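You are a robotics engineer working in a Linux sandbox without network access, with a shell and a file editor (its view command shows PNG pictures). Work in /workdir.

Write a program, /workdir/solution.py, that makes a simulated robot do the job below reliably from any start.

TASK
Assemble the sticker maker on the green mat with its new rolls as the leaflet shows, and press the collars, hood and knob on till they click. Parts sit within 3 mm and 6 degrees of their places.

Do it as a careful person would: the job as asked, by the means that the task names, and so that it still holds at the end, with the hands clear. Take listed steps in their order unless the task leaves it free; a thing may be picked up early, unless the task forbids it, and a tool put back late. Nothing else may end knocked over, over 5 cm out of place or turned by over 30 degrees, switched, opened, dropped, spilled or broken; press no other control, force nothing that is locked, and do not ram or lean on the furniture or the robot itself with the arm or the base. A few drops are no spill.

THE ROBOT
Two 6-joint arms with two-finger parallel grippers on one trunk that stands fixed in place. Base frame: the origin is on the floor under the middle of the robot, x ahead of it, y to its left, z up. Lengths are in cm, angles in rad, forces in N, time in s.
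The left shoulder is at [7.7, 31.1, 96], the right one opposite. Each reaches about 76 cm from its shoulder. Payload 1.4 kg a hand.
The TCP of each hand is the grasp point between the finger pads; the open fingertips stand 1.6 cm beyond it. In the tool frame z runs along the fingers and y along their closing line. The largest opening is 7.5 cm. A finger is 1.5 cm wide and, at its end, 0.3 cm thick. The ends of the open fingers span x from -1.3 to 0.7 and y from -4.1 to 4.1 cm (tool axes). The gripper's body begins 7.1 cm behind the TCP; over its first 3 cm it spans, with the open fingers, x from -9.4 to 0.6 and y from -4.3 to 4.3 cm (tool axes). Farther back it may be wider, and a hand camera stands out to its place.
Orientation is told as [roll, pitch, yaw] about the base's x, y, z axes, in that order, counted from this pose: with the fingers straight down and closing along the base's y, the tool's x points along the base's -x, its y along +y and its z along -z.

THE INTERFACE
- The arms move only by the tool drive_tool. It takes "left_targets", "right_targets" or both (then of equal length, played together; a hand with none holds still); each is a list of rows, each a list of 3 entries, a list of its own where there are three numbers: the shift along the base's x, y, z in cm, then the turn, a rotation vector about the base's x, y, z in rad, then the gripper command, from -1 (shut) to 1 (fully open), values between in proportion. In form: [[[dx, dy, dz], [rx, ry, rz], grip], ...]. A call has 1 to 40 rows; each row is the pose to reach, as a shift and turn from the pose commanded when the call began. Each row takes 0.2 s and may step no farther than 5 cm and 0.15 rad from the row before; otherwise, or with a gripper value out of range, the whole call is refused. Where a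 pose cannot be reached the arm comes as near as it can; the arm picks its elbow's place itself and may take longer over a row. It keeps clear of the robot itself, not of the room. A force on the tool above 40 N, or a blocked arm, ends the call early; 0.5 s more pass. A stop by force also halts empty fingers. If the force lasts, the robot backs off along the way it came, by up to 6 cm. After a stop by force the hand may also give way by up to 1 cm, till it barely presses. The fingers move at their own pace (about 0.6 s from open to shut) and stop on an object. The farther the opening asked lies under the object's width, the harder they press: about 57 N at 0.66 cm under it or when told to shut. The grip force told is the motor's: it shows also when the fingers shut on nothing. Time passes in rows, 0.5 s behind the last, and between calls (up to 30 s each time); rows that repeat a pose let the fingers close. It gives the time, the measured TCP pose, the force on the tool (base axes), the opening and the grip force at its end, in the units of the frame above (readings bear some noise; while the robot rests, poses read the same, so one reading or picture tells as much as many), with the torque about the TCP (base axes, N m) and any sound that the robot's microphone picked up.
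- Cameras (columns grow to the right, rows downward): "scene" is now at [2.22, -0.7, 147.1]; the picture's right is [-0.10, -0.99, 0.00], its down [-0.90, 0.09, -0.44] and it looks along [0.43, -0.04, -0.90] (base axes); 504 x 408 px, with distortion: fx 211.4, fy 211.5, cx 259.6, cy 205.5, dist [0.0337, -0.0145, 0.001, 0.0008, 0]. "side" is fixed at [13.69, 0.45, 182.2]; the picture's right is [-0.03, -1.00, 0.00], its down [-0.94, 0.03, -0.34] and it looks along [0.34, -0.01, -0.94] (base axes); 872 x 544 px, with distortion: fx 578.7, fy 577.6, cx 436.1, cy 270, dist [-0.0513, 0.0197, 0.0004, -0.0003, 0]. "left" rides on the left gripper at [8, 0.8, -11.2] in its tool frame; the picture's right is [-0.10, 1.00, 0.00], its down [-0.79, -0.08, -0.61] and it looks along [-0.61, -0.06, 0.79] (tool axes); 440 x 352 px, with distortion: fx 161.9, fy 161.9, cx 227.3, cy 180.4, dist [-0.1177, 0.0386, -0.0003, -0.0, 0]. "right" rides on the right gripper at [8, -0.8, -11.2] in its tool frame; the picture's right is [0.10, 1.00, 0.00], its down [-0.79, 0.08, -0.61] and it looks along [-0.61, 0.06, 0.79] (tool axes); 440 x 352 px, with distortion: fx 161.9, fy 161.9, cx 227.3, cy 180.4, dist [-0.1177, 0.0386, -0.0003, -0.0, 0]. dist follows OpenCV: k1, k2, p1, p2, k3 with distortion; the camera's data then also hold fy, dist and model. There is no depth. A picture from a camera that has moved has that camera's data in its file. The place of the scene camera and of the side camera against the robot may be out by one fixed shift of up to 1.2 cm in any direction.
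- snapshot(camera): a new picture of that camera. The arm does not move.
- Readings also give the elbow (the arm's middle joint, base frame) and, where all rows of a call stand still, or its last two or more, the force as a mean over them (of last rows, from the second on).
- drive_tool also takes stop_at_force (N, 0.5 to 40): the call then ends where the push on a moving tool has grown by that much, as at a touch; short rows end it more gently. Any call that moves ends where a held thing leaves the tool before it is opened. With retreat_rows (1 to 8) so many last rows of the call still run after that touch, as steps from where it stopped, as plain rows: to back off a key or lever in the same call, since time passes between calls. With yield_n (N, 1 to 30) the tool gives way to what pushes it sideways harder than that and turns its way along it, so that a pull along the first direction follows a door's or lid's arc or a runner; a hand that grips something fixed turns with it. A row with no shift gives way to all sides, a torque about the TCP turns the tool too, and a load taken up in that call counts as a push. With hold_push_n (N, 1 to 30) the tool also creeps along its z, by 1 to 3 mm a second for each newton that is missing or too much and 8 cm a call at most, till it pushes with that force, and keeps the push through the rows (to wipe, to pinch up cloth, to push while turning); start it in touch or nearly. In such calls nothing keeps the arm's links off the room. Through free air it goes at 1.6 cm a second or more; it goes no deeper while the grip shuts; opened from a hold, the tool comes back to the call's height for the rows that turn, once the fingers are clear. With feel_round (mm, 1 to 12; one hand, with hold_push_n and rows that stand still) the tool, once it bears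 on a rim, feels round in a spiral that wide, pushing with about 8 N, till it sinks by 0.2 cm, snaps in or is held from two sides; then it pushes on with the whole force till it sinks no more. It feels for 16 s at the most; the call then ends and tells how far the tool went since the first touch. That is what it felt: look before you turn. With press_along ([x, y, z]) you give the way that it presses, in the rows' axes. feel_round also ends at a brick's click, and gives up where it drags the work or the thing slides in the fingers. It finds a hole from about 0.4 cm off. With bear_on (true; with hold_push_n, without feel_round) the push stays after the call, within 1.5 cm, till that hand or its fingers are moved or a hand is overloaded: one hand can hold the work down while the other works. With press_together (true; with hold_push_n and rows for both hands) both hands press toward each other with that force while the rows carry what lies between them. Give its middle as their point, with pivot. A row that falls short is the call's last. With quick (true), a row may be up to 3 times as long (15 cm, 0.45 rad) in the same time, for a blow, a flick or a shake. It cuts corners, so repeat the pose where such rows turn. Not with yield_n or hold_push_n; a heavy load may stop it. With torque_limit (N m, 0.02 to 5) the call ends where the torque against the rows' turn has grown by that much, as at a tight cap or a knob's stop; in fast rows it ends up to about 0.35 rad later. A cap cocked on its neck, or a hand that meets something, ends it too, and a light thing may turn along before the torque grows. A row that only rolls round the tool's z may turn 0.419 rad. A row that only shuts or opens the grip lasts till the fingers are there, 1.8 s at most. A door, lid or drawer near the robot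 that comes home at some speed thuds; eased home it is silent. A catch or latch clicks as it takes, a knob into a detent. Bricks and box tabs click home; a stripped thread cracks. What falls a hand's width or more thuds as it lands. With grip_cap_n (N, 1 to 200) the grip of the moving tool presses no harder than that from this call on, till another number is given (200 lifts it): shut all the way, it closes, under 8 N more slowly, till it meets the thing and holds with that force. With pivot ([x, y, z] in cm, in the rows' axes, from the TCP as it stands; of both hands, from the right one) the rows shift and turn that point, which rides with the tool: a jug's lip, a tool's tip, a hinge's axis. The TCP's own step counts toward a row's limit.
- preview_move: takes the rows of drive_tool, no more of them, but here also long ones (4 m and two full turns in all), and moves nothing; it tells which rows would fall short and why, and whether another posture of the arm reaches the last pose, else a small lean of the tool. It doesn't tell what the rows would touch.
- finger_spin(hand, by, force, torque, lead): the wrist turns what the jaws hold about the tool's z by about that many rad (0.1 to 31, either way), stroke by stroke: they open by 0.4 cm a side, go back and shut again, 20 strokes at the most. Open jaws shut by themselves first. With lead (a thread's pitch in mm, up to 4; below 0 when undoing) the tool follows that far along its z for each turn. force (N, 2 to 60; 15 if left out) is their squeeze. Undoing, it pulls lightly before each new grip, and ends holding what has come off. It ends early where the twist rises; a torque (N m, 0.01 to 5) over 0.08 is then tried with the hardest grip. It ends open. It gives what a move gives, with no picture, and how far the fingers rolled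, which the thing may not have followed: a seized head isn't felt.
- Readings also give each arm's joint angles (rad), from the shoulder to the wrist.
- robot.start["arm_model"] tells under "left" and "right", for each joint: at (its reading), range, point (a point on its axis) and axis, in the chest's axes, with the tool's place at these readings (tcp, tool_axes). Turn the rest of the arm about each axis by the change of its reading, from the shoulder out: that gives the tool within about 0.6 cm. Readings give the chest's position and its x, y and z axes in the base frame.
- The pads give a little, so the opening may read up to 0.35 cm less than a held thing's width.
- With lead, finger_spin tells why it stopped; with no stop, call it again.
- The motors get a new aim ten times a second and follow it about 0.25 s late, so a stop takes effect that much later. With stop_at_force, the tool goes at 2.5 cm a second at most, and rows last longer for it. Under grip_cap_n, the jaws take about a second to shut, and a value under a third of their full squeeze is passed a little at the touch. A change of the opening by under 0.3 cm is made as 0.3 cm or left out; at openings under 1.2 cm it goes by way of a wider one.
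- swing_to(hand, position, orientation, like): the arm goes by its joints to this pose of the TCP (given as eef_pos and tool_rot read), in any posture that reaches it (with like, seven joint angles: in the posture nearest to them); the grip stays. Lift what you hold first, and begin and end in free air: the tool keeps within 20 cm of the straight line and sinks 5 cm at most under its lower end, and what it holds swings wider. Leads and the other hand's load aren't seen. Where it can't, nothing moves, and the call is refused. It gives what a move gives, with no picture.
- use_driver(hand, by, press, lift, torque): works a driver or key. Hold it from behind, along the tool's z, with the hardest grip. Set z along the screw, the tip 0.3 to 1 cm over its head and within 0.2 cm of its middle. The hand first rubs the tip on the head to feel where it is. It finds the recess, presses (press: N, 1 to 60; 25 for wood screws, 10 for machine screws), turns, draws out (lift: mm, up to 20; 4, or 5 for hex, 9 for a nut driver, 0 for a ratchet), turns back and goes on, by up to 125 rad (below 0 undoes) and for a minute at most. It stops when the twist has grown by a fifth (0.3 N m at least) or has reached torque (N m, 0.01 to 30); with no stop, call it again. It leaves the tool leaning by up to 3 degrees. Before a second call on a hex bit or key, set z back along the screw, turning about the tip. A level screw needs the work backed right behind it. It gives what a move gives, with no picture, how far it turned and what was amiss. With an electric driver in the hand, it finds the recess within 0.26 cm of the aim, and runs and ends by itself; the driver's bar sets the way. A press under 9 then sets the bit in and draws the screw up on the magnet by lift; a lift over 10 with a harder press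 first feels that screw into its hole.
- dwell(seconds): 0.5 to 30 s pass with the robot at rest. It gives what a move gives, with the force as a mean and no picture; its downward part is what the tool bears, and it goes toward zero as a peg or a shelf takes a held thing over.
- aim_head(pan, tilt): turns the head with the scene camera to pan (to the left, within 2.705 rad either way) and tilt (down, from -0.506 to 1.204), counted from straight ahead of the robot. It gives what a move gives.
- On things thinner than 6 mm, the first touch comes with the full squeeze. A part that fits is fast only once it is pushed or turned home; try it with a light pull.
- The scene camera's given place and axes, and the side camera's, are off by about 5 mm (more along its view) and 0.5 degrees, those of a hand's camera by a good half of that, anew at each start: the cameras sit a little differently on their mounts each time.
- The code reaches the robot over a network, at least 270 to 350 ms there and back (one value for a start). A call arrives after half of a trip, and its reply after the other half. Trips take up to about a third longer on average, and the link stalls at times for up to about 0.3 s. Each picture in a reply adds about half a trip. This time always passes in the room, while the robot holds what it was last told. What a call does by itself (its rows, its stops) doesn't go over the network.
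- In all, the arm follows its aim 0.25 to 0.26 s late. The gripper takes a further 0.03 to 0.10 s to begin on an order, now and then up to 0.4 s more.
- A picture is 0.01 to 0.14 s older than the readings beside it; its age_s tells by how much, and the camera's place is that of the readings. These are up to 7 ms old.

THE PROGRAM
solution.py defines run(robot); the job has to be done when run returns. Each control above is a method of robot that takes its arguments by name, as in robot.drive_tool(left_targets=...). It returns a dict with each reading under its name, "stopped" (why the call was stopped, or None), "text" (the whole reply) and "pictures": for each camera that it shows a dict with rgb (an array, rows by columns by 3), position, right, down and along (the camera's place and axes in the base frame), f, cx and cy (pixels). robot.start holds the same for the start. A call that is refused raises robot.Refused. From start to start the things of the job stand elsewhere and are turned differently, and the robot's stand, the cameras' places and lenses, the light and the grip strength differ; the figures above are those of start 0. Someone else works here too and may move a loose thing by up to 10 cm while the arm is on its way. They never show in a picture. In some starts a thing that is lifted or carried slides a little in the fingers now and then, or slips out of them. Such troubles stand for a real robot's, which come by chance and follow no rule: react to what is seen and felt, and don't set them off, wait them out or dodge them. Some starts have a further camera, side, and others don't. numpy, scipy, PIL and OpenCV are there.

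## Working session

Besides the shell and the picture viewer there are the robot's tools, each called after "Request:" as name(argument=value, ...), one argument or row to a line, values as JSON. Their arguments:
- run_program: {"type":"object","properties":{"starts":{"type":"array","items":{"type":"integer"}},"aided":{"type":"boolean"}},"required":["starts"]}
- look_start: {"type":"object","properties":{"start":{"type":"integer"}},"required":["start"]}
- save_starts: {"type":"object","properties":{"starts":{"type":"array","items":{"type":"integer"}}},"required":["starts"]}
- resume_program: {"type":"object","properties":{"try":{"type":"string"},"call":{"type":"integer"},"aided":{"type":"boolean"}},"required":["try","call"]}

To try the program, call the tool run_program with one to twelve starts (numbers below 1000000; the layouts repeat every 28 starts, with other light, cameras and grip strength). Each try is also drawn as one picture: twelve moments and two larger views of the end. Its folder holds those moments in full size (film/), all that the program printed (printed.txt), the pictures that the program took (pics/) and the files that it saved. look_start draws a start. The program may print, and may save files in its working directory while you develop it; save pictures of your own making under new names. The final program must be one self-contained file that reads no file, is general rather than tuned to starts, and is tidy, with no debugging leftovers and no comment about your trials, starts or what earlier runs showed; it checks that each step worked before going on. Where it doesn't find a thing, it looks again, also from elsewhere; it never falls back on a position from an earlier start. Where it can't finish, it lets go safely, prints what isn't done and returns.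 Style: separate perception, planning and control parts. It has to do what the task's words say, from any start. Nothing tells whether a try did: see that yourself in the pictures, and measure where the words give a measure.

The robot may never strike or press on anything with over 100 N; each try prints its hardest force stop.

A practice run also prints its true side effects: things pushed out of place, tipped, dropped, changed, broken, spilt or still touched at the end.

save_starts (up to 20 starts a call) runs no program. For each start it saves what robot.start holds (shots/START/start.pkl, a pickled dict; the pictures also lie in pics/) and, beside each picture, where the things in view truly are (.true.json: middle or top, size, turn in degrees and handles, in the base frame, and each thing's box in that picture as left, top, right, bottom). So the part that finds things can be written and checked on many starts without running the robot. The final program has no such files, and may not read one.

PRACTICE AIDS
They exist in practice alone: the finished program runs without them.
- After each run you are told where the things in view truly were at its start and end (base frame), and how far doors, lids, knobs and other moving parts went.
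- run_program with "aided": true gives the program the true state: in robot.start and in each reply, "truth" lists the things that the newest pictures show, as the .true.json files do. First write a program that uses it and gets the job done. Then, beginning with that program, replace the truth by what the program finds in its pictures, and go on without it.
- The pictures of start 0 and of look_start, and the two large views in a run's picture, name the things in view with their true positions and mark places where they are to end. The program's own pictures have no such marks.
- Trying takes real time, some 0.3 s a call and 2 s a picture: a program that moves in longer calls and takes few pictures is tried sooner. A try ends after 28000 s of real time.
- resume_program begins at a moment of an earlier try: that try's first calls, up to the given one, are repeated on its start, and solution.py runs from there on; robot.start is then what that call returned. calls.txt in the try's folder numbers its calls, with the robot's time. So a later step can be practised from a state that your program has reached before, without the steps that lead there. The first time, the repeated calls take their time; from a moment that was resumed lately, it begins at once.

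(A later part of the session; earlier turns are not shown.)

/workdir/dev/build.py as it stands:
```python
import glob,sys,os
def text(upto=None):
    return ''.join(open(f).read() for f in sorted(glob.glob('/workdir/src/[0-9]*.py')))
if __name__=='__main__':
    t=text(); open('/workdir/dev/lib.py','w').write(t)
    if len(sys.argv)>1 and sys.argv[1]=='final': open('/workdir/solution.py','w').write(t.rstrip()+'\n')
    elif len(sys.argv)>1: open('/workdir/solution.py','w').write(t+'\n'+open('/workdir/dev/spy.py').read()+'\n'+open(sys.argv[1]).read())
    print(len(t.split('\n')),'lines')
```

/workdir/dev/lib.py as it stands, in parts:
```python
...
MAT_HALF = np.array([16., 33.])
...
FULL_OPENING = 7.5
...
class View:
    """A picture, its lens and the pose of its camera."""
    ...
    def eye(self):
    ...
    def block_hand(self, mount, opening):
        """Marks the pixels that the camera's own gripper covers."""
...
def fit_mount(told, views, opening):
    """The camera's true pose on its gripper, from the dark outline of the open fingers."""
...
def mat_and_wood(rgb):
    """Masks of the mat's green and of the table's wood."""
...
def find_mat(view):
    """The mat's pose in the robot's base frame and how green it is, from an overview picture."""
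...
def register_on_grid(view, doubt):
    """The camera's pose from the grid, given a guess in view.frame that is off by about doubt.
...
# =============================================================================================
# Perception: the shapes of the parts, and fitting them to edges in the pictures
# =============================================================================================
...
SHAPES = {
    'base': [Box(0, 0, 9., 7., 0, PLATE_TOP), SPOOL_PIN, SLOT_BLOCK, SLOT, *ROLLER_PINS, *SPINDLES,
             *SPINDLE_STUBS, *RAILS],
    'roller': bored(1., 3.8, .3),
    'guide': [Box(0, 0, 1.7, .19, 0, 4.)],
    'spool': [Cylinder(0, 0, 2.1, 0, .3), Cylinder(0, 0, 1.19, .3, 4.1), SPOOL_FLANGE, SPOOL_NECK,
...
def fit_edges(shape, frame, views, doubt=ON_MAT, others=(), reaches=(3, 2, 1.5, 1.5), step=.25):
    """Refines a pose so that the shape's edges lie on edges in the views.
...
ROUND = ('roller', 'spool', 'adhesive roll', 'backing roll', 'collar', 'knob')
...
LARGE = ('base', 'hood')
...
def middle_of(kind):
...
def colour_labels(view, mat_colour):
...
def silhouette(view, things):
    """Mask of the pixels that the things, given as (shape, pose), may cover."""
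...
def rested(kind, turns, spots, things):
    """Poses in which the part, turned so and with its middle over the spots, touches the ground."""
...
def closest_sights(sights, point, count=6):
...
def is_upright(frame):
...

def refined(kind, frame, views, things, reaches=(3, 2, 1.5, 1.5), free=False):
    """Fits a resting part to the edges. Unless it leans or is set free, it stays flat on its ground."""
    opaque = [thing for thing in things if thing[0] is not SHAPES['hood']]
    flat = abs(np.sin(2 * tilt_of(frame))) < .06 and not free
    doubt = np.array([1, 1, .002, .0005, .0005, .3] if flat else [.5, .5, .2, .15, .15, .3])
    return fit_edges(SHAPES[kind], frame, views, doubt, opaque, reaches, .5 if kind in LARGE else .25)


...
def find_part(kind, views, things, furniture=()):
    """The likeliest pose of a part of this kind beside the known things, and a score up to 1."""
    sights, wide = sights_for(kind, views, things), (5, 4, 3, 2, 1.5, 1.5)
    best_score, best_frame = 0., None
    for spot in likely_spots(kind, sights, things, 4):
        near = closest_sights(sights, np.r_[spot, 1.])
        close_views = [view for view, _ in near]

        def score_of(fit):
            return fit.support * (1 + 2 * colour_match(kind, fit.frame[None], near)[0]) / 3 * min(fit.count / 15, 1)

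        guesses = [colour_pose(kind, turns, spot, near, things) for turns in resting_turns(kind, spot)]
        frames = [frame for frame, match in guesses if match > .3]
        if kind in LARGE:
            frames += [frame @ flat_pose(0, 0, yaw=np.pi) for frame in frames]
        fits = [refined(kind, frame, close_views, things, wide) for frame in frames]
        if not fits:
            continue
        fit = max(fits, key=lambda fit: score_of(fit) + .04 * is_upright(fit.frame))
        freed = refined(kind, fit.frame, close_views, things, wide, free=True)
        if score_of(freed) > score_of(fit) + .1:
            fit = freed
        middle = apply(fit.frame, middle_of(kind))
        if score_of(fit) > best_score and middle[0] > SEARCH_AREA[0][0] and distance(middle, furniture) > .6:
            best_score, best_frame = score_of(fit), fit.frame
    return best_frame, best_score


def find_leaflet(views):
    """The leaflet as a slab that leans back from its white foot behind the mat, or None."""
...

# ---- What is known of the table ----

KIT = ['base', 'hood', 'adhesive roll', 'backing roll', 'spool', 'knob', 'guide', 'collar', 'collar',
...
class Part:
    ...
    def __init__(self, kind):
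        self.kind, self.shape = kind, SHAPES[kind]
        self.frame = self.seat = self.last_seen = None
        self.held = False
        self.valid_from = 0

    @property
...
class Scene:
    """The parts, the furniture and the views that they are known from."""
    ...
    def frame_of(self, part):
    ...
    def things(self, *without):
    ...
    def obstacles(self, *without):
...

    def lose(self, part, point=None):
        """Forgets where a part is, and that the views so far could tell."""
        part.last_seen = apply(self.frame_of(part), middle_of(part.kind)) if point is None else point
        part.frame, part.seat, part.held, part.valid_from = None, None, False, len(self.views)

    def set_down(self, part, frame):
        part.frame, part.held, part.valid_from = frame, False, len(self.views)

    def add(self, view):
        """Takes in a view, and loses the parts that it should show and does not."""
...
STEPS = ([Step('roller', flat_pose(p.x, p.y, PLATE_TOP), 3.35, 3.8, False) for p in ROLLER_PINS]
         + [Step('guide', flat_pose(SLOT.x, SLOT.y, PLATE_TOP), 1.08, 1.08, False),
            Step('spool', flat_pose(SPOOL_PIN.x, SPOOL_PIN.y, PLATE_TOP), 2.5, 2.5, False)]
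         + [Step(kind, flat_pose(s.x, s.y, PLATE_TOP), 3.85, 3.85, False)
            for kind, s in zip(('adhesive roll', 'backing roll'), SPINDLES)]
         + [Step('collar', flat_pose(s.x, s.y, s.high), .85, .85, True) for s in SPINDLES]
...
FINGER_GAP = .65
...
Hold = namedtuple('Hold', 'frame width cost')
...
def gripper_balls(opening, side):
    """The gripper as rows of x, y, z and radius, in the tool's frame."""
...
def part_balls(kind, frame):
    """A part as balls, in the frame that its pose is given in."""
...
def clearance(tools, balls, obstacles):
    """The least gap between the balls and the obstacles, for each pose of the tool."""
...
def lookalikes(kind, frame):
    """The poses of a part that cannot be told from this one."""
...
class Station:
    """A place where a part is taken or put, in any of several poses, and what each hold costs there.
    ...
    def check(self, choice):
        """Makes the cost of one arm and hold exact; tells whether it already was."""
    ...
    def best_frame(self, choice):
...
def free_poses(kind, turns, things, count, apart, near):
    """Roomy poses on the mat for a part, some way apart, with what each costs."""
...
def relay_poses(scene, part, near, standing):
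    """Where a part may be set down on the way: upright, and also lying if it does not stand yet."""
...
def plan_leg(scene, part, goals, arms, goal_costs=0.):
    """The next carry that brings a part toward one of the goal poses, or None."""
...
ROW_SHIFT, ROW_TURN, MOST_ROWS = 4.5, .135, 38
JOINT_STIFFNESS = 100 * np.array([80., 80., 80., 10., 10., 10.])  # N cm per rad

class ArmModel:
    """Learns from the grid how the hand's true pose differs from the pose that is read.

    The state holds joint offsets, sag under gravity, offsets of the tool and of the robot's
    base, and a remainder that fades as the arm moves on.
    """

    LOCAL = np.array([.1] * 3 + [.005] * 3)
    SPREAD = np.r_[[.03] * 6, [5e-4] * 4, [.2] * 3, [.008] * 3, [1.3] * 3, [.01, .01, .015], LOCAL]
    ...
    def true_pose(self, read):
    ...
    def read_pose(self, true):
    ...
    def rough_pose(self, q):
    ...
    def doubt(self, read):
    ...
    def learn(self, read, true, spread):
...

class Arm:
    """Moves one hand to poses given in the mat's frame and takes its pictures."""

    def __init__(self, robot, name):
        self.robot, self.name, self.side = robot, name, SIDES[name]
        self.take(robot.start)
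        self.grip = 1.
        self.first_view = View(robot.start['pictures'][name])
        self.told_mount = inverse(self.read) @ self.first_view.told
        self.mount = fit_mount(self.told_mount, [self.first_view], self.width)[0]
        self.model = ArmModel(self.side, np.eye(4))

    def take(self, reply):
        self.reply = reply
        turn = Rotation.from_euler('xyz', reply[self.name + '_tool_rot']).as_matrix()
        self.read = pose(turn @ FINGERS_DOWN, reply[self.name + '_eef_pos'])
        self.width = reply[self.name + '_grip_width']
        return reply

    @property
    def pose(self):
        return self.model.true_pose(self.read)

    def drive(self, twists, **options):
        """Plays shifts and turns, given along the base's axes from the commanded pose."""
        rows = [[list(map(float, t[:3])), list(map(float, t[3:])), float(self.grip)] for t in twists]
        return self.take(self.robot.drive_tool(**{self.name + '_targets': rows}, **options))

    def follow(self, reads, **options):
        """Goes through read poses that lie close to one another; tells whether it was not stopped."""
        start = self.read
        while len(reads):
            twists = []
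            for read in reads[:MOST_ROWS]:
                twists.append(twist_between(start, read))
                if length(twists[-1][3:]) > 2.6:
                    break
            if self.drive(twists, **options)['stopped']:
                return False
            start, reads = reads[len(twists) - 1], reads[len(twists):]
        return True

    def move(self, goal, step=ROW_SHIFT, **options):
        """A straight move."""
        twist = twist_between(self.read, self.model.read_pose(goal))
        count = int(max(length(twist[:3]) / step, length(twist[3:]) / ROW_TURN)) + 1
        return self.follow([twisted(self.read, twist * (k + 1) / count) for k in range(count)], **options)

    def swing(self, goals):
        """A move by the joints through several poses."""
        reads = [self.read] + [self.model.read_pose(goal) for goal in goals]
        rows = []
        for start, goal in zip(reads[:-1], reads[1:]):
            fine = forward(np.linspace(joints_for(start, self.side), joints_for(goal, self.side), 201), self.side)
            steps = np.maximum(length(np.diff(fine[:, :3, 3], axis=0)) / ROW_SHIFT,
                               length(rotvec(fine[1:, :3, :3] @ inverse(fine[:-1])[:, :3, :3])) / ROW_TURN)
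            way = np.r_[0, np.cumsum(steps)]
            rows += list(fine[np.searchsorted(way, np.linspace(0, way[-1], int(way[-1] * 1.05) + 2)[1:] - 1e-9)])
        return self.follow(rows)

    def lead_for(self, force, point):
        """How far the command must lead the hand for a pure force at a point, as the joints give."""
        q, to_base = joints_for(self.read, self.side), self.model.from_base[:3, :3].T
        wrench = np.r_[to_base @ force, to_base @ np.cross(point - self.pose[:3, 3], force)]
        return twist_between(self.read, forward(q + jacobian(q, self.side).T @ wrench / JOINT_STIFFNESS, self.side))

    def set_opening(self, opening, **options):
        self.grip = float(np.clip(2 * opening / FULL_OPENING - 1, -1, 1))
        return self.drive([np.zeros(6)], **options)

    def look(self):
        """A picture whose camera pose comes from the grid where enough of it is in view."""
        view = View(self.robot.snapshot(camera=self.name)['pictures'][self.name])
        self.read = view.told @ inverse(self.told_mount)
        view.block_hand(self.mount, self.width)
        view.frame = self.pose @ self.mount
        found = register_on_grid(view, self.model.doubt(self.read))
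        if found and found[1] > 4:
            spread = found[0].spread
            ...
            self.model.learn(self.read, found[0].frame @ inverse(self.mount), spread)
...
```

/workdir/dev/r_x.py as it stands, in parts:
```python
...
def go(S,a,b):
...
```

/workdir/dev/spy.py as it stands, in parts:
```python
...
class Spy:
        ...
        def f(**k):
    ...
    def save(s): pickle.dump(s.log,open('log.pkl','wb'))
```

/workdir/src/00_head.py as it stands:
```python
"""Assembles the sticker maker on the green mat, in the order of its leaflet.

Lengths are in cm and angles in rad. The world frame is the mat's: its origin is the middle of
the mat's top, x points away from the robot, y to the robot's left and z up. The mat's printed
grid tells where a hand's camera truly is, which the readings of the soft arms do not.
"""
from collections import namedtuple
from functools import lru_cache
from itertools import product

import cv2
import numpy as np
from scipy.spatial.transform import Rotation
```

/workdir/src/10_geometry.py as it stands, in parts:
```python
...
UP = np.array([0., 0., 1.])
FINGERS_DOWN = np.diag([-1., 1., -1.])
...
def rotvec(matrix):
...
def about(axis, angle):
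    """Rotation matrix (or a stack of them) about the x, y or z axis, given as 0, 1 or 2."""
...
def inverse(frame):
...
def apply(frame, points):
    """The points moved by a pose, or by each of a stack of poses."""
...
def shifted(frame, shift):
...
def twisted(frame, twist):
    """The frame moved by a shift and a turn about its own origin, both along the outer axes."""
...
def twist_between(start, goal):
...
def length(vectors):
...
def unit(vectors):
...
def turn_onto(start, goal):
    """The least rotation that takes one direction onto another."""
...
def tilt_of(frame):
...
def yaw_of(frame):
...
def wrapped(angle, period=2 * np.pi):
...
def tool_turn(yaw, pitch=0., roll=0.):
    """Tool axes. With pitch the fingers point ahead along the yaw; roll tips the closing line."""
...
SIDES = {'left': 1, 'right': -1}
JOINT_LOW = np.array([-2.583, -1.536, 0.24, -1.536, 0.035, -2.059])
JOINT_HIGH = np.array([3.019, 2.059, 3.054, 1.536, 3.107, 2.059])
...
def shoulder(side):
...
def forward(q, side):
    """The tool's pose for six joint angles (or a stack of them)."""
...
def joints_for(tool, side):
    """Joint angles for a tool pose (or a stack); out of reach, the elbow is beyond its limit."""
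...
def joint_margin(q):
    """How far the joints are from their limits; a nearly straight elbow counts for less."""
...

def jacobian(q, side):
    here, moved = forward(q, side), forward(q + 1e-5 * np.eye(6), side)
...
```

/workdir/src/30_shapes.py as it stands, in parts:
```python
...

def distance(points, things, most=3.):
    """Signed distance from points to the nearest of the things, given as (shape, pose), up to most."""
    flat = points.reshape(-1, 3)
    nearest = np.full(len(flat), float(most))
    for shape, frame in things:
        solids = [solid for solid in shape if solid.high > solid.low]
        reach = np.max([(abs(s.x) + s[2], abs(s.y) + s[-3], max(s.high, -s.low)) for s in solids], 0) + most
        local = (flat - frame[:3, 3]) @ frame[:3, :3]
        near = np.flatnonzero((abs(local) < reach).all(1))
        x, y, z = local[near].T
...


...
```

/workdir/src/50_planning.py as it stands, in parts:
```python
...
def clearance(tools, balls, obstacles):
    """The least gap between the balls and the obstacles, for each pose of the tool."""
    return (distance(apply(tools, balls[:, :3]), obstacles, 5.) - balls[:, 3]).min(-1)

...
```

```bash
cd /workdir; cat >> src/50_planning.py <<'E'


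def plan_held(scene, part, goals, arm, hold, goal_costs=0.):
    """The best of the goal poses for a part that is already in the hand, or None."""
    station = Station(part.kind, goals, [arm], [hold], scene.obstacles(part), goal_costs)
    station.check((0, 0))
    return station.best_frame((0, 0)) if np.isfinite(station.costs[0, 0]) else None


def base_goals(scene, arms):
    """Poses, with costs, to which the base is worth moving as it overhangs the mat or lies far off."""
    pins = np.array([step.seat[:3, 3] for step in STEPS])
    shoulders = np.array([apply(arm.model.from_base, shoulder(arm.side)) for arm in arms])

    def strain(frames):
        points = apply(frames, pins)[..., :2]
        reach = length(points[..., None, :] - shoulders[:, :2]).min(-1).max(-1)
        overhang = (abs(points) - MAT_HALF + 1.5).max((-1, -2))
        return .4 * np.maximum(reach - 57, 0) + 8 * (overhang > 0)

    here = scene.base.frame
    turns = about(2, yaw_of(here) + np.radians([0, -15, 15]))
    frames, costs = free_poses('base', turns, scene.things(scene.base) + scene.furniture, 99, 0., here[:3, 3])
    costs = strain(frames) + costs + .05 * length(frames[:, :2, 3] - here[:2, 3]) + abs(wrapped(yaw_of(frames) - yaw_of(here)))
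    worthwhile = [k for k in np.argsort(costs)[:20] if costs[k] < strain(here) - .5]
    return frames[worthwhile], costs[worthwhile]


# ---- Free moves and viewpoints ----

def raised(tool, balls, obstacles, least):
    """The pose straight above, by least or more, at which the hand is well clear of everything."""
    tools = shifted(tool, np.outer(least + np.arange(0, 12, .5), UP))
    return tools[np.argmax(np.r_[clearance(tools[:-1], balls, obstacles) > 1.3, True])]


def safe_route(arm, goal, balls, obstacles, lowest):
    """Poses by which the hand goes up, over everything at the least height that will do, and down."""
    best = None
    for level in lowest + np.arange(0, 20, 1.5):
        ends = np.array([shifted(end, UP * max(level - end[2, 3], 0)) for end in (arm.pose, goal)])
        tools = arm.model.rough_pose(np.linspace(*within_limits(arm.model.joints(ends)), 30))
        tools = shifted(tools, np.linspace(*(ends[:, :3, 3] - tools[[0, -1], :3, 3]), 30))
        room = clearance(tools, balls, obstacles).min()
        if best is None or room > best[0]:
            best = room, [*ends, goal]
        if room > 1.8:
            break
    return best[1]


def viewpoint(arm, target, yaw, far, balls, obstacles):
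    """A pose from which the hand's camera sees the target past the fingertips, or None."""
    sight = unit(np.array([-.3, 0, 1.]))
    for pitch in np.radians(np.arange(0, 50, 4)):
        turn = tool_turn(yaw, pitch)
        tools = pose(turn, target - (arm.mount[:3, 3] + np.outer(far + np.arange(20), sight)) @ turn.T)
        tools = tools[(tools[:, 2, 3] > (13 if far > 20 else 9)) & (clearance(tools, balls, obstacles) > 2.5)]
        if len(tools) and joint_margin(arm.model.joints(tools[0])) > .1:
            return tools[0]
    return None
E
python - <<'E'
p='/workdir/src/10_geometry.py'; s=open(p).read()
s=s.replace('''def jacobian(''','''def within_limits(q):
    return np.clip(q, JOINT_LOW + .02, JOINT_HIGH - .02)


def jacobian(''')
open(p,'w').write(s)
p='/workdir/src/60_arm.py'; s=open(p).read()
s=s.replace('''class ArmModel:''','''class Mishap(Exception):
    """Something did not go as planned."""


class ArmModel:''')
i=s.index('class Arm:')
s=s[:i]+'''class Arm:
    """Moves one hand to poses given in the mat's frame and takes its pictures."""

    def __init__(self, robot, name):
        self.robot, self.name, self.side = robot, name, SIDES[name]
        self.grip, self.clicks, self.mat_colour = 1., 0, None
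        self.take(robot.start)
        view = View(robot.start['pictures'][name])
        self.told_mount = inverse(self.read) @ view.told
        self.mount = fit_mount(self.told_mount, [view], self.width)[0]
        self.model = ArmModel(self.side, np.eye(4))

    def take(self, reply):
        turn = Rotation.from_euler('xyz', reply[self.name + '_tool_rot']).as_matrix()
        self.read = pose(turn @ FINGERS_DOWN, reply[self.name + '_eef_pos'])
        self.width = reply[self.name + '_grip_width']
        self.clicks += sum(line.startswith('heard') and ('snap' in line or 'click' in line)
                           for line in reply.get('text', '').splitlines())

    @property
    def pose(self):
        return self.model.true_pose(self.read)

    def drive(self, twists):
        """Plays shifts and turns, given along the base's axes from the commanded pose."""
        rows = [[list(map(float, t[:3])), list(map(float, t[3:])), self.grip] for t in twists]
        reply = self.robot.drive_tool(**{self.name + '_targets': rows})
        self.take(reply)
        if reply['stopped']:
            raise Mishap('the %s hand was stopped (%s)' % (self.name, reply['stopped']))

    def follow(self, reads):
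        """Goes through read poses that lie close to one another."""
        start = self.read
        while len(reads):
            twists = []
            for read in reads[:MOST_ROWS]:
                twists.append(twist_between(start, read))
                if length(twists[-1][3:]) > 2.6:
                    break
            self.drive(twists)
            start, reads = reads[len(twists) - 1], reads[len(twists):]

    def move(self, goal, step=ROW_SHIFT):
        """A straight move."""
        twist = twist_between(self.read, self.model.read_pose(goal))
        count = int(max(length(twist[:3]) / step, length(twist[3:]) / ROW_TURN)) + 1
        self.follow([twisted(self.read, twist * (k + 1) / count) for k in range(count)])

    def settle(self, goal, within, tries):
        """Corrects the pose, as the soft joints come to rest beside their aim. Tells what is left."""
        for left in range(tries, -1, -1):
            twist = twist_between(self.pose, goal)
            off = max(length(twist[:2]), .5 * abs(twist[2]), 7 * length(twist[3:]))
            if off < within or not left:
                return off
            self.move(goal)

    def swing(self, goals):
        """A move by the joints through several poses."""
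        joints = [joints_for(self.read, self.side)]
        joints += [within_limits(joints_for(self.model.read_pose(goal), self.side)) for goal in goals]
        rows = []
        for start, goal in zip(joints[:-1], joints[1:]):
            fine = forward(np.linspace(start, goal, 201), self.side)
            steps = np.maximum(length(np.diff(fine[:, :3, 3], axis=0)) / ROW_SHIFT,
                               length(rotvec(fine[1:, :3, :3] @ inverse(fine[:-1])[:, :3, :3])) / ROW_TURN)
            way = np.r_[0, np.cumsum(steps)]
            if way[-1] > .02:
                rows += list(fine[np.searchsorted(way, np.linspace(0, way[-1], int(way[-1] * 1.05) + 2)[1:] - 1e-9)])
        self.follow(rows)

    def lead_for(self, force, point):
        """How far the command must lead the hand for a pure force at a point, as the joints give."""
        q, to_base = joints_for(self.read, self.side), self.model.from_base[:3, :3].T
        wrench = np.r_[to_base @ force, to_base @ np.cross(point - self.pose[:3, 3], force)]
        return twist_between(self.read, forward(q + jacobian(q, self.side).T @ wrench / JOINT_STIFFNESS, self.side))

    def aim_opening(self, opening):
        """The fingers go to this opening with the next move."""
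        self.grip = float(np.clip(2 * opening / FULL_OPENING - 1, -1, 1))

    def set_opening(self, opening):
        self.aim_opening(opening)
        self.drive([np.zeros(6)])

    def look(self):
        """A picture whose camera pose comes from the grid where enough of it is in view."""
        view = View(self.robot.snapshot(camera=self.name)['pictures'][self.name])
        self.read = view.told @ inverse(self.told_mount)
        view.block_hand(self.mount, self.width)
        view.frame = self.pose @ self.mount
        found = register_on_grid(view, self.model.doubt(self.read))
        if found and found[1] > 4:
            spread = found[0].spread
            spread = np.r_[np.full(3, .02 + length(spread[:3])), np.full(3, .001 + length(spread[3:]))]
            self.model.learn(self.read, found[0].frame @ inverse(self.mount), spread)
            view.frame, view.on_grid = found[0].frame, True
        green = mat_and_wood(cv2.medianBlur(view.rgb, 3))[0] & ~view.blocked
        if green.sum() > 1500 or self.mat_colour is None:
            self.mat_colour = np.median(view.rgb[green], 0) if green.any() else np.array([90., 125, 100])
        view.labels = colour_labels(view, self.mat_colour)
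        return view
'''
open(p,'w').write(s)
p='/workdir/src/40_finding.py'; s=open(p).read()
s=s.replace('''    def lose(self, part''','''    def assembly(self):
        """The shape of the base with the opaque parts that sit on it."""
        solids = list(self.base.shape)
        for part in self.parts:
            if part.seat is not None and part.kind != 'hood':
                x, y, z = part.seat[:3, 3]
                solids += [s._replace(x=s.x + x, y=s.y + y, low=s.low + z, high=s.high + z) for s in part.shape]
        return solids

    def lose(self, part''')
s=s.replace('''        part.frame, part.seat, part.held, part.valid_from = None, None, False, len(self.views)

    def set_down(self, part, frame):
        part.frame, part.held, part.valid_from = frame, False, len(self.views)
''','''        self.set_down(part, None)

    def set_down(self, part, frame):
        part.frame, part.seat, part.held, part.valid_from = frame, None, False, len(self.views)
''')
s=s.replace('''# ---- What is known of the table ----
''','''def fit_in_hand(kind, held, view, mount, others):
    """Fits a held part in the tool's frame, where the pads leave it free in their plane alone."""
    from_world = mount @ inverse(view.frame)
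    view = copy(view)
    view.frame = mount
    others = [(shape, from_world @ frame) for shape, frame in others if shape is not SHAPES['hood']]
    return fit_edges(SHAPES[kind], held, [view], [.3, .03, .3, .01, .1, .01], others, (6, 4, 3, 2, 1.5, 1.5),
                     .5 if kind in LARGE else .2)


# ---- What is known of the table ----
''')
open(p,'w').write(s)
E
sed -i 's/^from functools import lru_cache/from copy import copy\nfrom functools import lru_cache/' src/00_head.py
cat > src/70_skills.py <<'E'


# =============================================================================================
# Control: looking, picking, setting down and fitting
# =============================================================================================

# Viewpoints of the left hand as target x, y and yaw; the right hand's are mirrored.
SURVEYS = ([(-7, 27, 0), (9, 27, 0), (0, 32, 1.2), (0, 14, -1.2), (10, 6, -.4), (-8, 4, -.4), (-2, -2, -1.5)],
           [(-15, 36, .8), (2, 40, .3), (17, 34, .2), (18, 16, -.2), (17, 0, -.5), (2, 12, 0), (-15, 14, -1.2),
            (-15, -2, -1.2)])
PARKED = np.array([24., 47., 98.])
HOVER = .35
PRESS_FORCES = (7, 13, 19, 25, 31)


class Load:
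    """A held part: its pose in the tool's frame, and how a fit to the camera's picture first saw it."""

    def __init__(self, part, frame, seen, hold, width):
        self.part, self.frame, self.seen, self.width = part, frame, seen, width
        self.origin, self.hold_width = part.frame, hold.width

    @property
    def hold(self):
        return Hold(inverse(self.frame), self.hold_width, 0)


def between_pads(kind, held, hold):
    """The held pose with a round part's axis squared to the pads and centred between them."""
    if kind not in ROUND:
        return held
    gripped = UP * apply(hold.frame, .8 * UP)[2]
    turn = turn_onto(held[:3, 2], unit(held[:3, 2] * [1, 0, 1])) @ held[:3, :3]
    return pose(turn, apply(held, gripped) * [1, 0, 1] - turn @ gripped)


def wiggle(radius, sink, rows=12):
    """Rows that circle out and in again while they bear down a little more."""
    share = (np.arange(rows) + 1) / rows
    reach, angle = radius * np.sqrt(abs(np.sin(np.pi * share))), 1.05 * np.arange(rows)
    return np.c_[reach * np.cos(angle), reach * np.sin(angle), -sink * share, np.zeros((rows, 3))]


class Worker:
    """Works with one hand at a time, while the other waits at its side of the table."""

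    def __init__(self, robot):
        self.robot, self.scene = robot, Scene()
        self.arms = [Arm(robot, name) for name in SIDES]
        self.arm = self.load = None

    # ---- Moving about ----

    def balls(self):
        opening = max(self.arm.width, (self.arm.grip + 1) * FULL_OPENING / 2)
        balls = gripper_balls(round(opening, 1), self.arm.side)
        return np.r_[balls, part_balls(self.load.part.kind, self.load.frame)] if self.load else balls

    def travel(self, goal):
        self.arm.swing(safe_route(self.arm, goal, self.balls(), self.scene.obstacles(), 4. if self.load else 11.))

    def go_above(self, tool, least):
        self.travel(raised(tool, self.balls(), self.scene.obstacles(), least))

    def rise(self, by):
        self.arm.move(shifted(self.arm.pose, by * UP), 2.)

    def park(self):
        if self.arm:
            self.travel(self.arm.model.from_base @ pose(tool_turn(0), PARKED * [1, self.arm.side, 1]))
            self.arm = None

    def use(self, arm):
        if arm is not self.arm:
            self.park()
            self.arm = arm

    # ---- Looking ----

    def look(self):
        """Takes a picture, and checks the held part and the loose ones against it."""
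        view = self.arm.look()
        if self.load:
            self.check_load(view)
            view.blocked = view.blocked | silhouette(view, [(self.load.part.shape, self.tool_in(view) @ self.load.frame)])
        if view.on_grid:
            self.scene.add(view)
        return view

    def tool_in(self, view):
        return view.frame @ inverse(self.arm.mount)

    def check_grip(self):
        if self.load and self.arm.width < self.load.width - min(.4, .6 * self.load.width):
            part, self.load = self.load.part, None
            self.scene.lose(part, self.arm.pose[:3, 3])
            raise Mishap('the %s slipped out of the fingers' % part.kind)

    def check_load(self, view):
        """Follows the held part if it has slid in the fingers."""
        self.check_grip()
        load = self.load
        fit = fit_in_hand(load.part.kind, load.seen.frame, view, self.arm.mount, self.scene.things())
        slide = twist_between(load.seen.frame, fit.frame)
        self.note('inhand', slide, fit, load)
        if fit.support > .6 * load.seen.support and (length(slide[:3]) > .2 or length(slide[3:]) > .05):
            print('The %s has slid in the fingers.' % load.part.kind)
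            load.frame, load.seen = fit.frame @ inverse(load.seen.frame) @ load.frame, fit

    def note(self, *facts):
        pass

    def look_at(self, target, yaw, far):
        tool = viewpoint(self.arm, np.asarray(target, float), yaw, far, self.balls(), self.scene.obstacles())
        if tool is not None:
            self.travel(tool)
            return self.look()

    def survey(self, arm, targets):
        self.use(arm)
        arm.aim_opening(FULL_OPENING)
        views = [self.look_at([x, y * arm.side, 0], yaw * arm.side, 26) for x, y, yaw in targets]
        return [view for view in views if view]

    def look_around(self, point, far):
        """Pictures of a place from three directions, with the nearer hand unless one holds a part."""
        def offset(arm):
            return point[:2] - apply(arm.model.from_base, shoulder(arm.side))[:2]

        if not self.load:
            self.use(min(self.arms, key=lambda arm: length(offset(arm)) - 4 * (arm is self.arm)))
            self.arm.aim_opening(FULL_OPENING)
        bearing = np.arctan2(*offset(self.arm)[::-1])
        for turn in (-.7, 0, .7):
            self.look_at(np.r_[point[:2], 1.], bearing + turn, far)

    def find(self, part):
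        """Looks for a lost part where it last was, and then all over the table from ever new places."""
        if part.last_seen is not None:
            self.look_around(part.last_seen, 26)
        searches = [] if self.load else [(arm, targets) for targets in SURVEYS[::-1] for arm in self.arms]
        while not self.scene.find(part):
            if not searches:
                return False
            self.survey(*searches.pop(0))
        return True

    def inspect(self, part):
        """A closer look at a part that leans or lies."""
        self.look_around(apply(part.frame, middle_of(part.kind)), 17)
        if not self.scene.find(part) and part.frame is not None:
            self.scene.lose(part)

    def refit(self, part, view):
        """Brings a resting part's pose up to date from a close picture; tells how far that moved it."""
        if part.lost:
            raise Mishap('the %s has been moved' % part.kind)
        views, before = [view], part.frame
        if view.on_grid and not is_upright(before):
            earlier = [(v, v.blocked) for v in self.scene.views[part.valid_from:-1]]
            views += [v for v, _ in closest_sights(earlier, before[:3, 3], 3)]
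        is_base = part is self.scene.base
        shape = self.scene.assembly() if is_base else part.shape
        others = self.scene.things(part, *[p for p in self.scene.parts if is_base and p.seat is not None])
        fit = refined(shape, before, views, others, (5, 4, 3, 2, 1.5, 1.5))
        self.note('refit', part, twist_between(before, fit.frame), fit, view)
        if fit.support < (.27 if part.kind == 'hood' else .38):
            self.scene.lose(part)
            raise Mishap('the %s is not where it was' % part.kind)
        part.frame = fit.frame
        return length(fit.frame[:3, 3] - before[:3, 3])

    # ---- Handling ----

    def pick(self, part, leg):
        arm, hold = leg.arm, leg.hold
        self.use(arm)
        spin = inverse(part.frame) @ leg.take
        arm.aim_opening(hold.width + 2 * FINGER_GAP)
        self.go_above(leg.take @ hold.frame, 3.5)
        if self.refit(part, self.look()) > 1:
            raise Mishap('the %s has shifted' % part.kind)
        arm.move(shifted(part.frame @ spin @ hold.frame, 2.5 * UP), 2.)
        self.refit(part, self.look())
        arm.settle(shifted(part.frame @ spin @ hold.frame, 1.2 * UP), .15, 2)
        arm.settle(part.frame @ spin @ hold.frame, .12, 3)
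        self.refit(part, self.look())
        left = arm.settle(part.frame @ spin @ hold.frame, .15, 2)
        self.note('grasp', twist_between(arm.pose, part.frame @ spin @ hold.frame))
        if left > .5:
            raise Mishap('the hand does not get to the %s' % part.kind)
        arm.set_opening(0)
        if not max(hold.width - .55, .03) < arm.width < hold.width + .3:
            self.scene.lose(part)
            raise Mishap('the fingers did not shut on the %s' % part.kind)
        view, others = arm.look(), self.scene.things(part)
        rest = refined(part.shape, part.frame, [view], others + self.scene.furniture[:1]).frame
        held = between_pads(part.kind, inverse(self.tool_in(view)) @ rest @ spin, hold)
        self.note('held', twist_between(inverse(hold.frame), held), twist_between(inverse(self.tool_in(view)) @ rest @ spin, held), arm.width)
        self.load = Load(part, held, fit_in_hand(part.kind, held, view, arm.mount, others), hold, arm.width)
        part.frame, part.held = None, True
        self.rise(2.5)
        self.look()

    def tool_for(self, frame, height=0.):
        """The tool's pose that has the held part by this height above a pose."""
        return shifted(frame, height * UP) @ inverse(self.load.frame)

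    def let_go(self):
        width, self.load = self.load.hold_width, None
        self.arm.set_opening(width + 2 * FINGER_GAP)
        self.rise(5.)

    def put_down(self, frame):
        part, arm = self.load.part, self.arm
        self.go_above(self.tool_for(frame), 1.5)
        self.look()
        arm.settle(self.tool_for(frame, .7), .15, 3)
        self.look()
        arm.settle(self.tool_for(frame, .35), .15, 2)
        arm.move(self.tool_for(frame, -.15), .2)
        rest = arm.pose @ self.load.frame
        axis = UP if tilt_of(frame) < 1 else unit(rest[:3, 2] * [1, 1, 0])
        turn = turn_onto(rest[:3, 2], axis) @ rest[:3, :3] if part.kind in ROUND else frame[:3, :3]
        spot = apply(rest, middle_of(part.kind) * (tilt_of(frame) > 1))[:2]
        self.scene.set_down(part, rested(part.kind, turn[None], spot[None], [])[0])
        self.let_go()
        self.refit(part, self.look())

    def height_over(self, frame):
        return (self.arm.pose @ self.load.frame)[2, 3] - frame[2, 3]

    def lower(self, by):
        rows = max(3, int(by / .6) + 1)
        self.arm.drive(np.outer(np.arange(1, rows + 1) / rows, [0, 0, -by, 0, 0, 0]))

    def thread(self, step, seat):
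        """Gets the held part's bore over its pin; the seat is given in the base's frame."""
        arm, base = self.arm, self.scene.base
        for attempt in range(6):
            arm.move(self.tool_for(base.frame @ seat, step.clear + 1.2), 2.)
            if not attempt:
                self.refit(base, self.look())
            arm.settle(self.tool_for(base.frame @ seat, step.clear + HOVER), .06, 4)
            self.refit(base, self.look())
            arm.settle(self.tool_for(base.frame @ seat, step.clear + HOVER), .06, 3)
            self.note('hover', twist_between(base.frame @ seat, arm.pose @ self.load.frame))
            self.lower(self.height_over(base.frame @ seat) - step.entry + .4)
            self.note('touch', twist_between(base.frame @ seat, arm.pose @ self.load.frame))
            arm.drive(wiggle(.45 + .08 * attempt, .2))
            self.note('wiggled', twist_between(base.frame @ seat, arm.pose @ self.load.frame))
            self.check_grip()
            if self.height_over(base.frame @ seat) < step.entry - .25:
                return
            self.rise(1.2)
        raise Mishap('the %s does not go onto its place' % step.kind)

    def press(self, forces, clicks):
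        """Pushes straight down ever harder, until a click if one is due, and eases off."""
        arm, lead = self.arm, np.zeros(6)
        point = (arm.pose @ self.load.frame)[:3, 3]
        for goal in [arm.lead_for(-force * UP, point) for force in forces]:
            arm.drive(np.outer([.33, .66, 1, 1], goal - lead))
            lead = goal
            self.note('press', arm.clicks)
            if arm.clicks > clicks:
                break
        arm.drive(np.outer([.25, .5, .75, 1], -lead))

    def fit(self, step, seat):
        """Puts the held part on its seat, presses it home and lets go."""
        arm, base, part = self.arm, self.scene.base, self.load.part
        self.go_above(self.tool_for(base.frame @ seat), step.clear + 1.5)
        clicks = arm.clicks
        if self.refit(base, self.look()) > 1:
            raise Mishap('the base has shifted')
        self.thread(step, seat)
        for attempt in range(3):
            self.lower(max(self.height_over(base.frame @ seat), 0) * (attempt == 0) + .1)
            if attempt:
                arm.drive(wiggle(.3, .1))
            self.press(PRESS_FORCES if step.clicks else [4 + 3 * attempt], clicks)
            self.look()
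            self.note('pressed', twist_between(base.frame @ seat, arm.pose @ self.load.frame))
            if arm.clicks > clicks if step.clicks else self.height_over(base.frame @ seat) < .2:
                break
        else:
            raise Mishap('the %s does not go home' % step.kind)
        part.seat, part.held = step.seat, False
        self.let_go()
        self.check_seated(part, self.look())

    def check_seated(self, part, view):
        seat = self.scene.frame_of(part)
        others = [thing for thing in self.scene.things(part) if thing[0] is not SHAPES['hood']]
        fit = fit_edges(part.shape, seat, [view], [.07, .07, .5, .02, .02, .02], others, (5, 4, 3, 2, 1.5, 1.5))
        self.note('seated', part, twist_between(seat, fit.frame), fit, view)
        if fit.support < .25 or fit.frame[2, 3] - seat[2, 3] > .3:
            self.scene.lose(part)
            raise Mishap('the %s does not sit in its place' % part.kind)

    def set_aside(self):
        """Puts the held part down on a free spot of the mat."""
        part, here = self.load.part, self.arm.pose @ self.load.frame
        frames, costs = relay_poses(self.scene, part, here[:3, 3], False)
        choices = [lookalikes(part.kind, frame) for frame in [self.load.origin, *frames]]
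        costs = np.repeat([3., *costs], [len(choice) for choice in choices])
        frame = plan_held(self.scene, part, np.concatenate(choices), self.arm, self.load.hold, costs)
        self.put_down(here if frame is None else frame)

    def recover(self):
        """Gets the hand clear after a mishap, with the part still in it if it has not slipped out."""
        for _ in range(3):
            try:
                self.check_grip()
                if not self.load and self.arm.grip < -.99:
                    self.arm.set_opening(max(self.arm.width, 1.) + 2 * FINGER_GAP)
                self.arm.move(raised(self.arm.pose, self.balls(), self.scene.obstacles(), 1.), 2.)
                return
            except Mishap as mishap:
                print('Note: %s.' % mishap)


# =============================================================================================
# Control: the job
# =============================================================================================

class Assembler(Worker):

    def find_table(self):
        """Parks the hands, finds the mat and surveys what lies on and around it."""
        for arm in self.arms:
            arm.swing([pose(tool_turn(0), PARKED * [1, arm.side, 1])])
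        for aim in (None, (0, 1.1), (.3, 1.), (-.3, 1.)):
            if aim:
                self.robot.aim_head(pan=aim[0], tilt=aim[1])
            mat, greenness = find_mat(View(self.robot.snapshot(camera='scene')['pictures']['scene']))
            if greenness > .35:
                break
        else:
            raise Mishap('the green mat is not to be seen')
        for arm in self.arms:
            arm.model = ArmModel(arm.side, mat)
        for arm in self.arms:
            views = self.survey(arm, SURVEYS[0])
            mount = fit_mount(arm.told_mount, views, arm.width)[0]
            arm.mount = mount
        leaflet = find_leaflet(self.scene.views)
        self.scene.furniture += [leaflet] if leaflet else []
        for part in self.scene.parts:
            self.scene.find(part)

    def find_lost(self):
        for part in self.scene.parts:
            if part.lost and not self.find(part):
                raise Mishap('the %s is not to be found' % part.kind)

    def seat_base(self):
        """Moves the base if it overhangs the mat or lies too far off to work on."""
        goals, costs = base_goals(self.scene, self.arms)
        leg = plan_leg(self.scene, self.scene.base, goals, self.arms, costs) if len(goals) else None
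        if leg:
            self.note('leg', self.scene.base, leg)
            self.pick(self.scene.base, leg)
            self.put_down(leg.put)
        return True

    def advance(self, step):
        """One carry toward a step; tells whether that has done it."""
        scene = self.scene
        if self.load:
            goals = lookalikes(step.kind, scene.base.frame @ step.seat)
            put = None if self.load.tried else plan_held(scene, self.load.part, goals, self.arm, self.load.hold)
            if put is None:
                self.set_aside()
                return False
        else:
            parts = [part for part in scene.parts if part.kind == step.kind and part.seat is None]
            goals = lookalikes(step.kind, scene.base.frame @ step.seat)
            legs = [(plan_leg(scene, part, goals, self.arms), part) for part in parts]
            if not any(leg for leg, _ in legs):
                raise Mishap('there is no way to take the %s to its place' % step.kind)
            leg, part = min([pair for pair in legs if pair[0]], key=lambda pair: pair[0].cost)
            if not is_upright(part.frame) and part.inspected != part.valid_from:
                part.inspected = part.valid_from
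                self.inspect(part)
                return False
            self.note('leg', part, leg)
            seat = inverse(scene.base.frame) @ leg.put
            self.pick(part, leg)
            if not leg.last:
                self.put_down(leg.put)
                return False
            if scene.base.lost:
                raise Mishap('the base has been moved')
            put = scene.base.frame @ seat
        self.fit(step, inverse(scene.base.frame) @ put)
        return True

    def persist(self, action, *arguments):
        """Repeats an action until it is done, getting over mishaps."""
        for _ in range(12):
            try:
                self.find_lost()
                if action(*arguments):
                    return True
            except Mishap as mishap:
                print('Note: %s.' % mishap)
                self.recover()
        return False

    def assemble(self):
        self.find_table()
        self.persist(self.seat_base)
        for number, step in enumerate(STEPS):
            if not self.persist(self.advance, step):
                return STEPS[number:]
        return []
E
python - <<'E'
p='/workdir/src/40_finding.py'; s=open(p).read()
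s=s.replace("def refined(kind, frame,","def refined(shape, frame,").replace("return fit_edges(SHAPES[kind], frame, views, doubt, opaque, reaches, .5 if kind in LARGE else .25)","return fit_edges(shape, frame, views, doubt, opaque, reaches, .4 if shape[0][2] > 5 else .25)")
s=s.replace("refined(kind, frame, close","refined(SHAPES[kind], frame, close").replace("refined(kind, fit.frame","refined(SHAPES[kind], fit.frame")
s=s.replace("        self.valid_from = 0\n","        self.valid_from, self.inspected = 0, None\n")
open(p,'w').write(s)
p='/workdir/src/70_skills.py'; s=open(p).read()
s=s.replace("        self.origin, self.hold_width = part.frame, hold.width\n","        self.origin, self.hold_width, self.tried = part.frame, hold.width, False\n")
s=s.replace("        self.thread(step, seat)\n","        self.load.tried = True\n        self.thread(step, seat)\n")
open(p,'w').write(s)
E
cat > dev/r_full.py <<'E'
import time as _time, traceback, io, builtins
KIND={'sticker maker base':'base','adhesive roll':'adhesive roll','pinch roller':'roller','backing paper roll':'backing roll','take-up spool':'spool','exit guide':'guide','retaining collar':'collar','clear hood':'hood','winding knob':'knob'}
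LOG=open('log.txt','w',buffering=1); _print=builtins.print; SPY=[None]
def log(*a): _print('%4d'%(len(SPY[0].log)-1),*a,file=LOG)
def print(*a): log('!!',*a); _print(len(SPY[0].log)-1,*a)
def mm(t): return '[%s | %s]'%(' '.join('%.1f'%x for x in t[:3]*10),' '.join('%.1f'%x for x in np.degrees(t[3:])))
def desc(T): return 'y%.0f p%.0f'%(np.degrees(np.arctan2(-T[0,1],T[1,1])),np.degrees(np.arcsin(-T[2,0])))
class Dev(Assembler):
    def note(s,tag,*f):
        if tag=='inhand': log('   inhand',mm(f[0]),'%.2f/%.2f'%(f[1].support,f[2].seen.support),'n%d'%f[1].count,'w%.2f'%s.arm.width)
        elif tag in('refit','seated'): log('  ',tag,f[0].kind,mm(f[1]),'%.2f n%d'%(f[2].support,f[2].count),'' if f[3].on_grid else 'OFFGRID')
        elif tag=='leg': l=f[1]; log('LEG',f[0].kind,l.arm.name,'c%.1f w%.1f'%(l.cost,l.hold.width),'take',desc(l.take@l.hold.frame),l.take[:2,3],'t%.0f'%np.degrees(tilt_of(l.take)),'put',desc(l.put@l.hold.frame),l.put[:2,3],'t%.0f'%np.degrees(tilt_of(l.put)),'' if l.last else 'relay')
        elif tag=='press': r=SPY[0].log[-1][2]; log('   press',f[0],r[s.arm.name+'_wrist_force'])
        else: log('  ',tag,*[mm(x) if np.shape(x)==(6,) else x for x in f])
    def look(s):
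        v=Assembler.look(s); VIEWS.append(dict(v.__dict__,rgb=None,labels=None,blocked=np.packbits(v.blocked),call=len(SPY[0].log)-1,arm=s.arm.name,mount=s.arm.mount,load=s.load and (s.load.part.kind,s.load.frame,s.load.seen.frame),things=[(p.kind,s.scene.frame_of(p)) for p in s.scene.parts])); return v
VIEWS=[]
def run(robot):
    SPY[0]=robot=Spy(robot); t0=_time.process_time(); a=Dev(robot)
    try:
        left=a.assemble(); print('LEFT',[st.kind for st in left])
        if a.load: a.set_aside()
        a.park()
    except Exception: print(traceback.format_exc()[-900:])
    finally:
        log('cpu %.0f'%(_time.process_time()-t0))
        for n,k,r in robot.log:
            if n=='drive_tool' and 'reach' in r['text']: log('short',[l for l in r['text'].split('\n') if 'reach' in l])
        robot.save(); pickle.dump((inverse(a.arms[0].model.from_base),VIEWS),open('views.pkl','wb'))
E
cd dev; python build.py r_full.py; python -m pyflakes lib.py 2>&1 | head
```

```text
1890 lines
python3.13: No module named pyflakes
```

Request:
run_program(
  starts=[7,11],
  aided=true,
)

```text
start 7: the program ran to its end; ended at 6 s after 3 calls; force stops 0; side effects: none; picture: runs/017_start7/film.png
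truly, at the start (base frame, cm): sticker maker base middle [48.3, -1.5, 77.8], turned -89.0 degrees; adhesive roll middle [28.8, 22.8, 76.8], turned -123.0 degrees; pinch roller middle [36.0, 25.1, 76.8], turned -92.0 degrees; backing paper roll middle [55.1, 24.6, 76.8], turned -88.0 degrees; pinch roller middle [59.0, 6.6, 76.8], turned 175.0 degrees; take-up spool middle [29.4, 11.5, 78.2], turned 166.0 degrees; exit guide middle [34.5, -7.8, 76.9], turned -89.0 degrees; retaining collar middle [29.9, 5.9, 75.4], turned -78.0 degrees; retaining collar middle [58.1, 19.2, 75.4], turned 43.0 degrees; clear hood middle [52.2, -25.0, 78.5], turned 95.0 degrees; winding knob middle [33.9, -24.2, 75.8], turned -174.0 degrees; green project board middle [44.9, -1.6, 74.9], turned -89.0 degrees
truly, at the end (base frame, cm): sticker maker base middle [48.3, -1.5, 77.8], turned -89.0 degrees; adhesive roll middle [28.8, 22.8, 76.8], turned -123.0 degrees; pinch roller middle [36.0, 25.1, 76.8], turned -92.0 degrees; backing paper roll middle [55.1, 24.6, 76.8], turned -88.0 degrees; pinch roller middle [59.0, 6.6, 76.8], turned 175.0 degrees; take-up spool middle [29.4, 11.5, 78.2], turned 166.0 degrees; exit guide middle [34.5, -7.8, 76.9], turned -89.0 degrees; retaining collar middle [29.9, 5.9, 75.4], turned -78.0 degrees; retaining collar middle [58.1, 19.2, 75.4], turned 43.0 degrees; clear hood middle [52.2, -25.0, 78.5], turned 95.0 degrees; winding knob middle [33.9, -24.2, 75.8], turned -174.0 degrees
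3 Traceback (most recent call last):
  File "solution.py", line 1924, in run
    left=a.assemble(); print('LEFT',[st.kind for st in left])
  File "solution.py", line 1884, in assemble
    self.find_table()
    ~~~~~~~~~~~~~~~^^
  File "solution.py", line 1817, in find_table
    mount = fit_mount(arm.told_mount, views, arm.width)[0]
            ~~~~~~~~~^^^^^^^^^^^^^^^^^^^^^^^^^^^^^^^^^^
  File "solution.py", line 312, in fit_mount
    lens, prior, twist = views[0], np.diag([10.] * 3 + [4e4] * 3), np.zeros(6)
                         ~~~~~^^^
IndexError: list index out of range

start 11: the program ran to its end; ended at 6 s after 3 calls; force stops 0; side effects: none; picture: runs/017_start11/film.png
truly, at the start (base frame, cm): sticker maker base middle [43.7, 4.6, 77.8], turned -90.0 degrees; adhesive roll middle [55.9, 31.1, 76.8], turned -30.0 degrees; pinch roller middle [35.0, 36.5, 76.8], turned 179.0 degrees; backing paper roll middle [24.7, 33.4, 76.8], turned 93.0 degrees; pinch roller middle [42.8, 29.6, 76.8], turned 131.0 degrees; take-up spool middle [25.6, -8.1, 78.2], turned -14.0 degrees; exit guide middle [29.8, -1.5, 76.9], turned -90.0 degrees; retaining collar middle [32.3, 24.7, 75.4], turned 76.0 degrees; retaining collar middle [34.2, 18.4, 75.4], turned 119.0 degrees; clear hood middle [46.4, -17.5, 78.5], turned -90.0 degrees; winding knob middle [33.0, -7.4, 75.8], turned 52.0 degrees; green project board middle [40.2, 4.6, 74.9], turned -90.0 degrees
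truly, at the end (base frame, cm): sticker maker base middle [43.7, 4.6, 77.8], turned -90.0 degrees; adhesive roll middle [55.9, 31.1, 76.8], turned -30.0 degrees; pinch roller middle [35.0, 36.5, 76.8], turned 179.0 degrees; backing paper roll middle [24.7, 33.4, 76.8], turned 93.0 degrees; pinch roller middle [42.8, 29.6, 76.8], turned 131.0 degrees; take-up spool middle [25.6, -8.1, 78.2], turned -14.0 degrees; exit guide middle [29.8, -1.5, 76.9], turned -90.0 degrees; retaining collar middle [32.3, 24.7, 75.4], turned 76.0 degrees; retaining collar middle [34.2, 18.4, 75.4], turned 119.0 degrees; clear hood middle [46.4, -17.5, 78.5], turned -90.0 degrees; winding knob middle [33.0, -7.4, 75.8], turned 52.0 degrees
3 Traceback (most recent call last):
  File "solution.py", line 1924, in run
    left=a.assemble(); print('LEFT',[st.kind for st in left])
  File "solution.py", line 1884, in assemble
    self.find_table()
    ~~~~~~~~~~~~~~~^^
  File "solution.py", line 1817, in find_table
    mount = fit_mount(arm.told_mount, views, arm.width)[0]
            ~~~~~~~~~^^^^^^^^^^^^^^^^^^^^^^^^^^^^^^^^^^
  File "solution.py", line 312, in fit_mount
    lens, prior, twist = views[0], np.diag([10.] * 3 + [4e4] * 3), np.zeros(6)
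                         ~~~~~^^^
IndexError: list index out of range
```

```bash
cd /workdir; python - <<'E'
p='/workdir/src/30_shapes.py'; s=open(p).read()
s=s.replace('''def distance(points, things, most=3.):''','''def distance(points, things, most=3.):''')
s=s.replace('''    nearest = np.full(len(flat), float(most))
''','''    nearest = np.array(np.broadcast_to(most, points.shape[:-1]), float).ravel()
''')
s=s.replace(''' for s in solids], 0) + most
''',''' for s in solids], 0)
''').replace("near = np.flatnonzero((abs(local) < reach).all(1))","beyond = abs(local) - reach\n        near = np.flatnonzero((beyond[:, 0] < nearest) & (beyond[:, 1] < nearest) & (beyond[:, 2] < nearest))")
open(p,'w').write(s)
p='/workdir/src/50_planning.py'; s=open(p).read()
s=s.replace("obstacles, 5.) - balls[:, 3]","obstacles, 3. + balls[:, 3]) - balls[:, 3]").replace("The least gap between the balls and the obstacles, for each pose of the tool.","The least gap, up to 3 cm, between the balls and the obstacles for each pose of the tool.")
open(p,'w').write(s)
E
cd dev; python build.py r_full.py; OMP_NUM_THREADS=1 python t17.py 7 | tail -11
```

```text
1891 lines
7:
  roller          left c5.1 w2.0 take y -13 p 20 [-8.43 26.85] put y -30 p 20 [ 4.45 -1.16] 
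  roller          left c5.8 w2.0 take y -26 p 25 [14.24  7.95] put y  -0 p 25 [ 2.35 -1.16] 
  guide          right c4.6 w0.4 take y  90 p  5 [-10.51  -6.02] put y  90 p  5 [ 1.8  -5.56] 
  spool          right c4.5 w4.2 take y  55 p 15 [-15.27  13.37] put y  -0 p 15 [ 6.8  -5.46] 
  adhesive roll   left c4.8 w5.0 take y -14 p-10 [-15.67  24.68] put y  80 p-10 [6.7  5.06] 
  backing roll    left c4.3 w5.0 take y  -9 p 10 [10.66 26.02] put y -30 p 10 [0.1  5.06] 
  collar          left c4.9 w2.4 take y  -8 p 20 [13.56 20.57] put y -30 p 20 [6.7  5.06] 
  collar          left c4.5 w2.4 take y -49 p 10 [-14.87   7.76] put y -40 p 10 [0.1  5.06] 
  hood           right c5.4 w1.3 take y -86 p 22 [  6.89 -23.52] put y  90 p 22 [3.4  0.04] 
  knob           right c4.8 w3.3 take y  15 p 15 [-11.39 -22.4 ] put y  30 p 15 [ 6.8  -5.46]   2s
```

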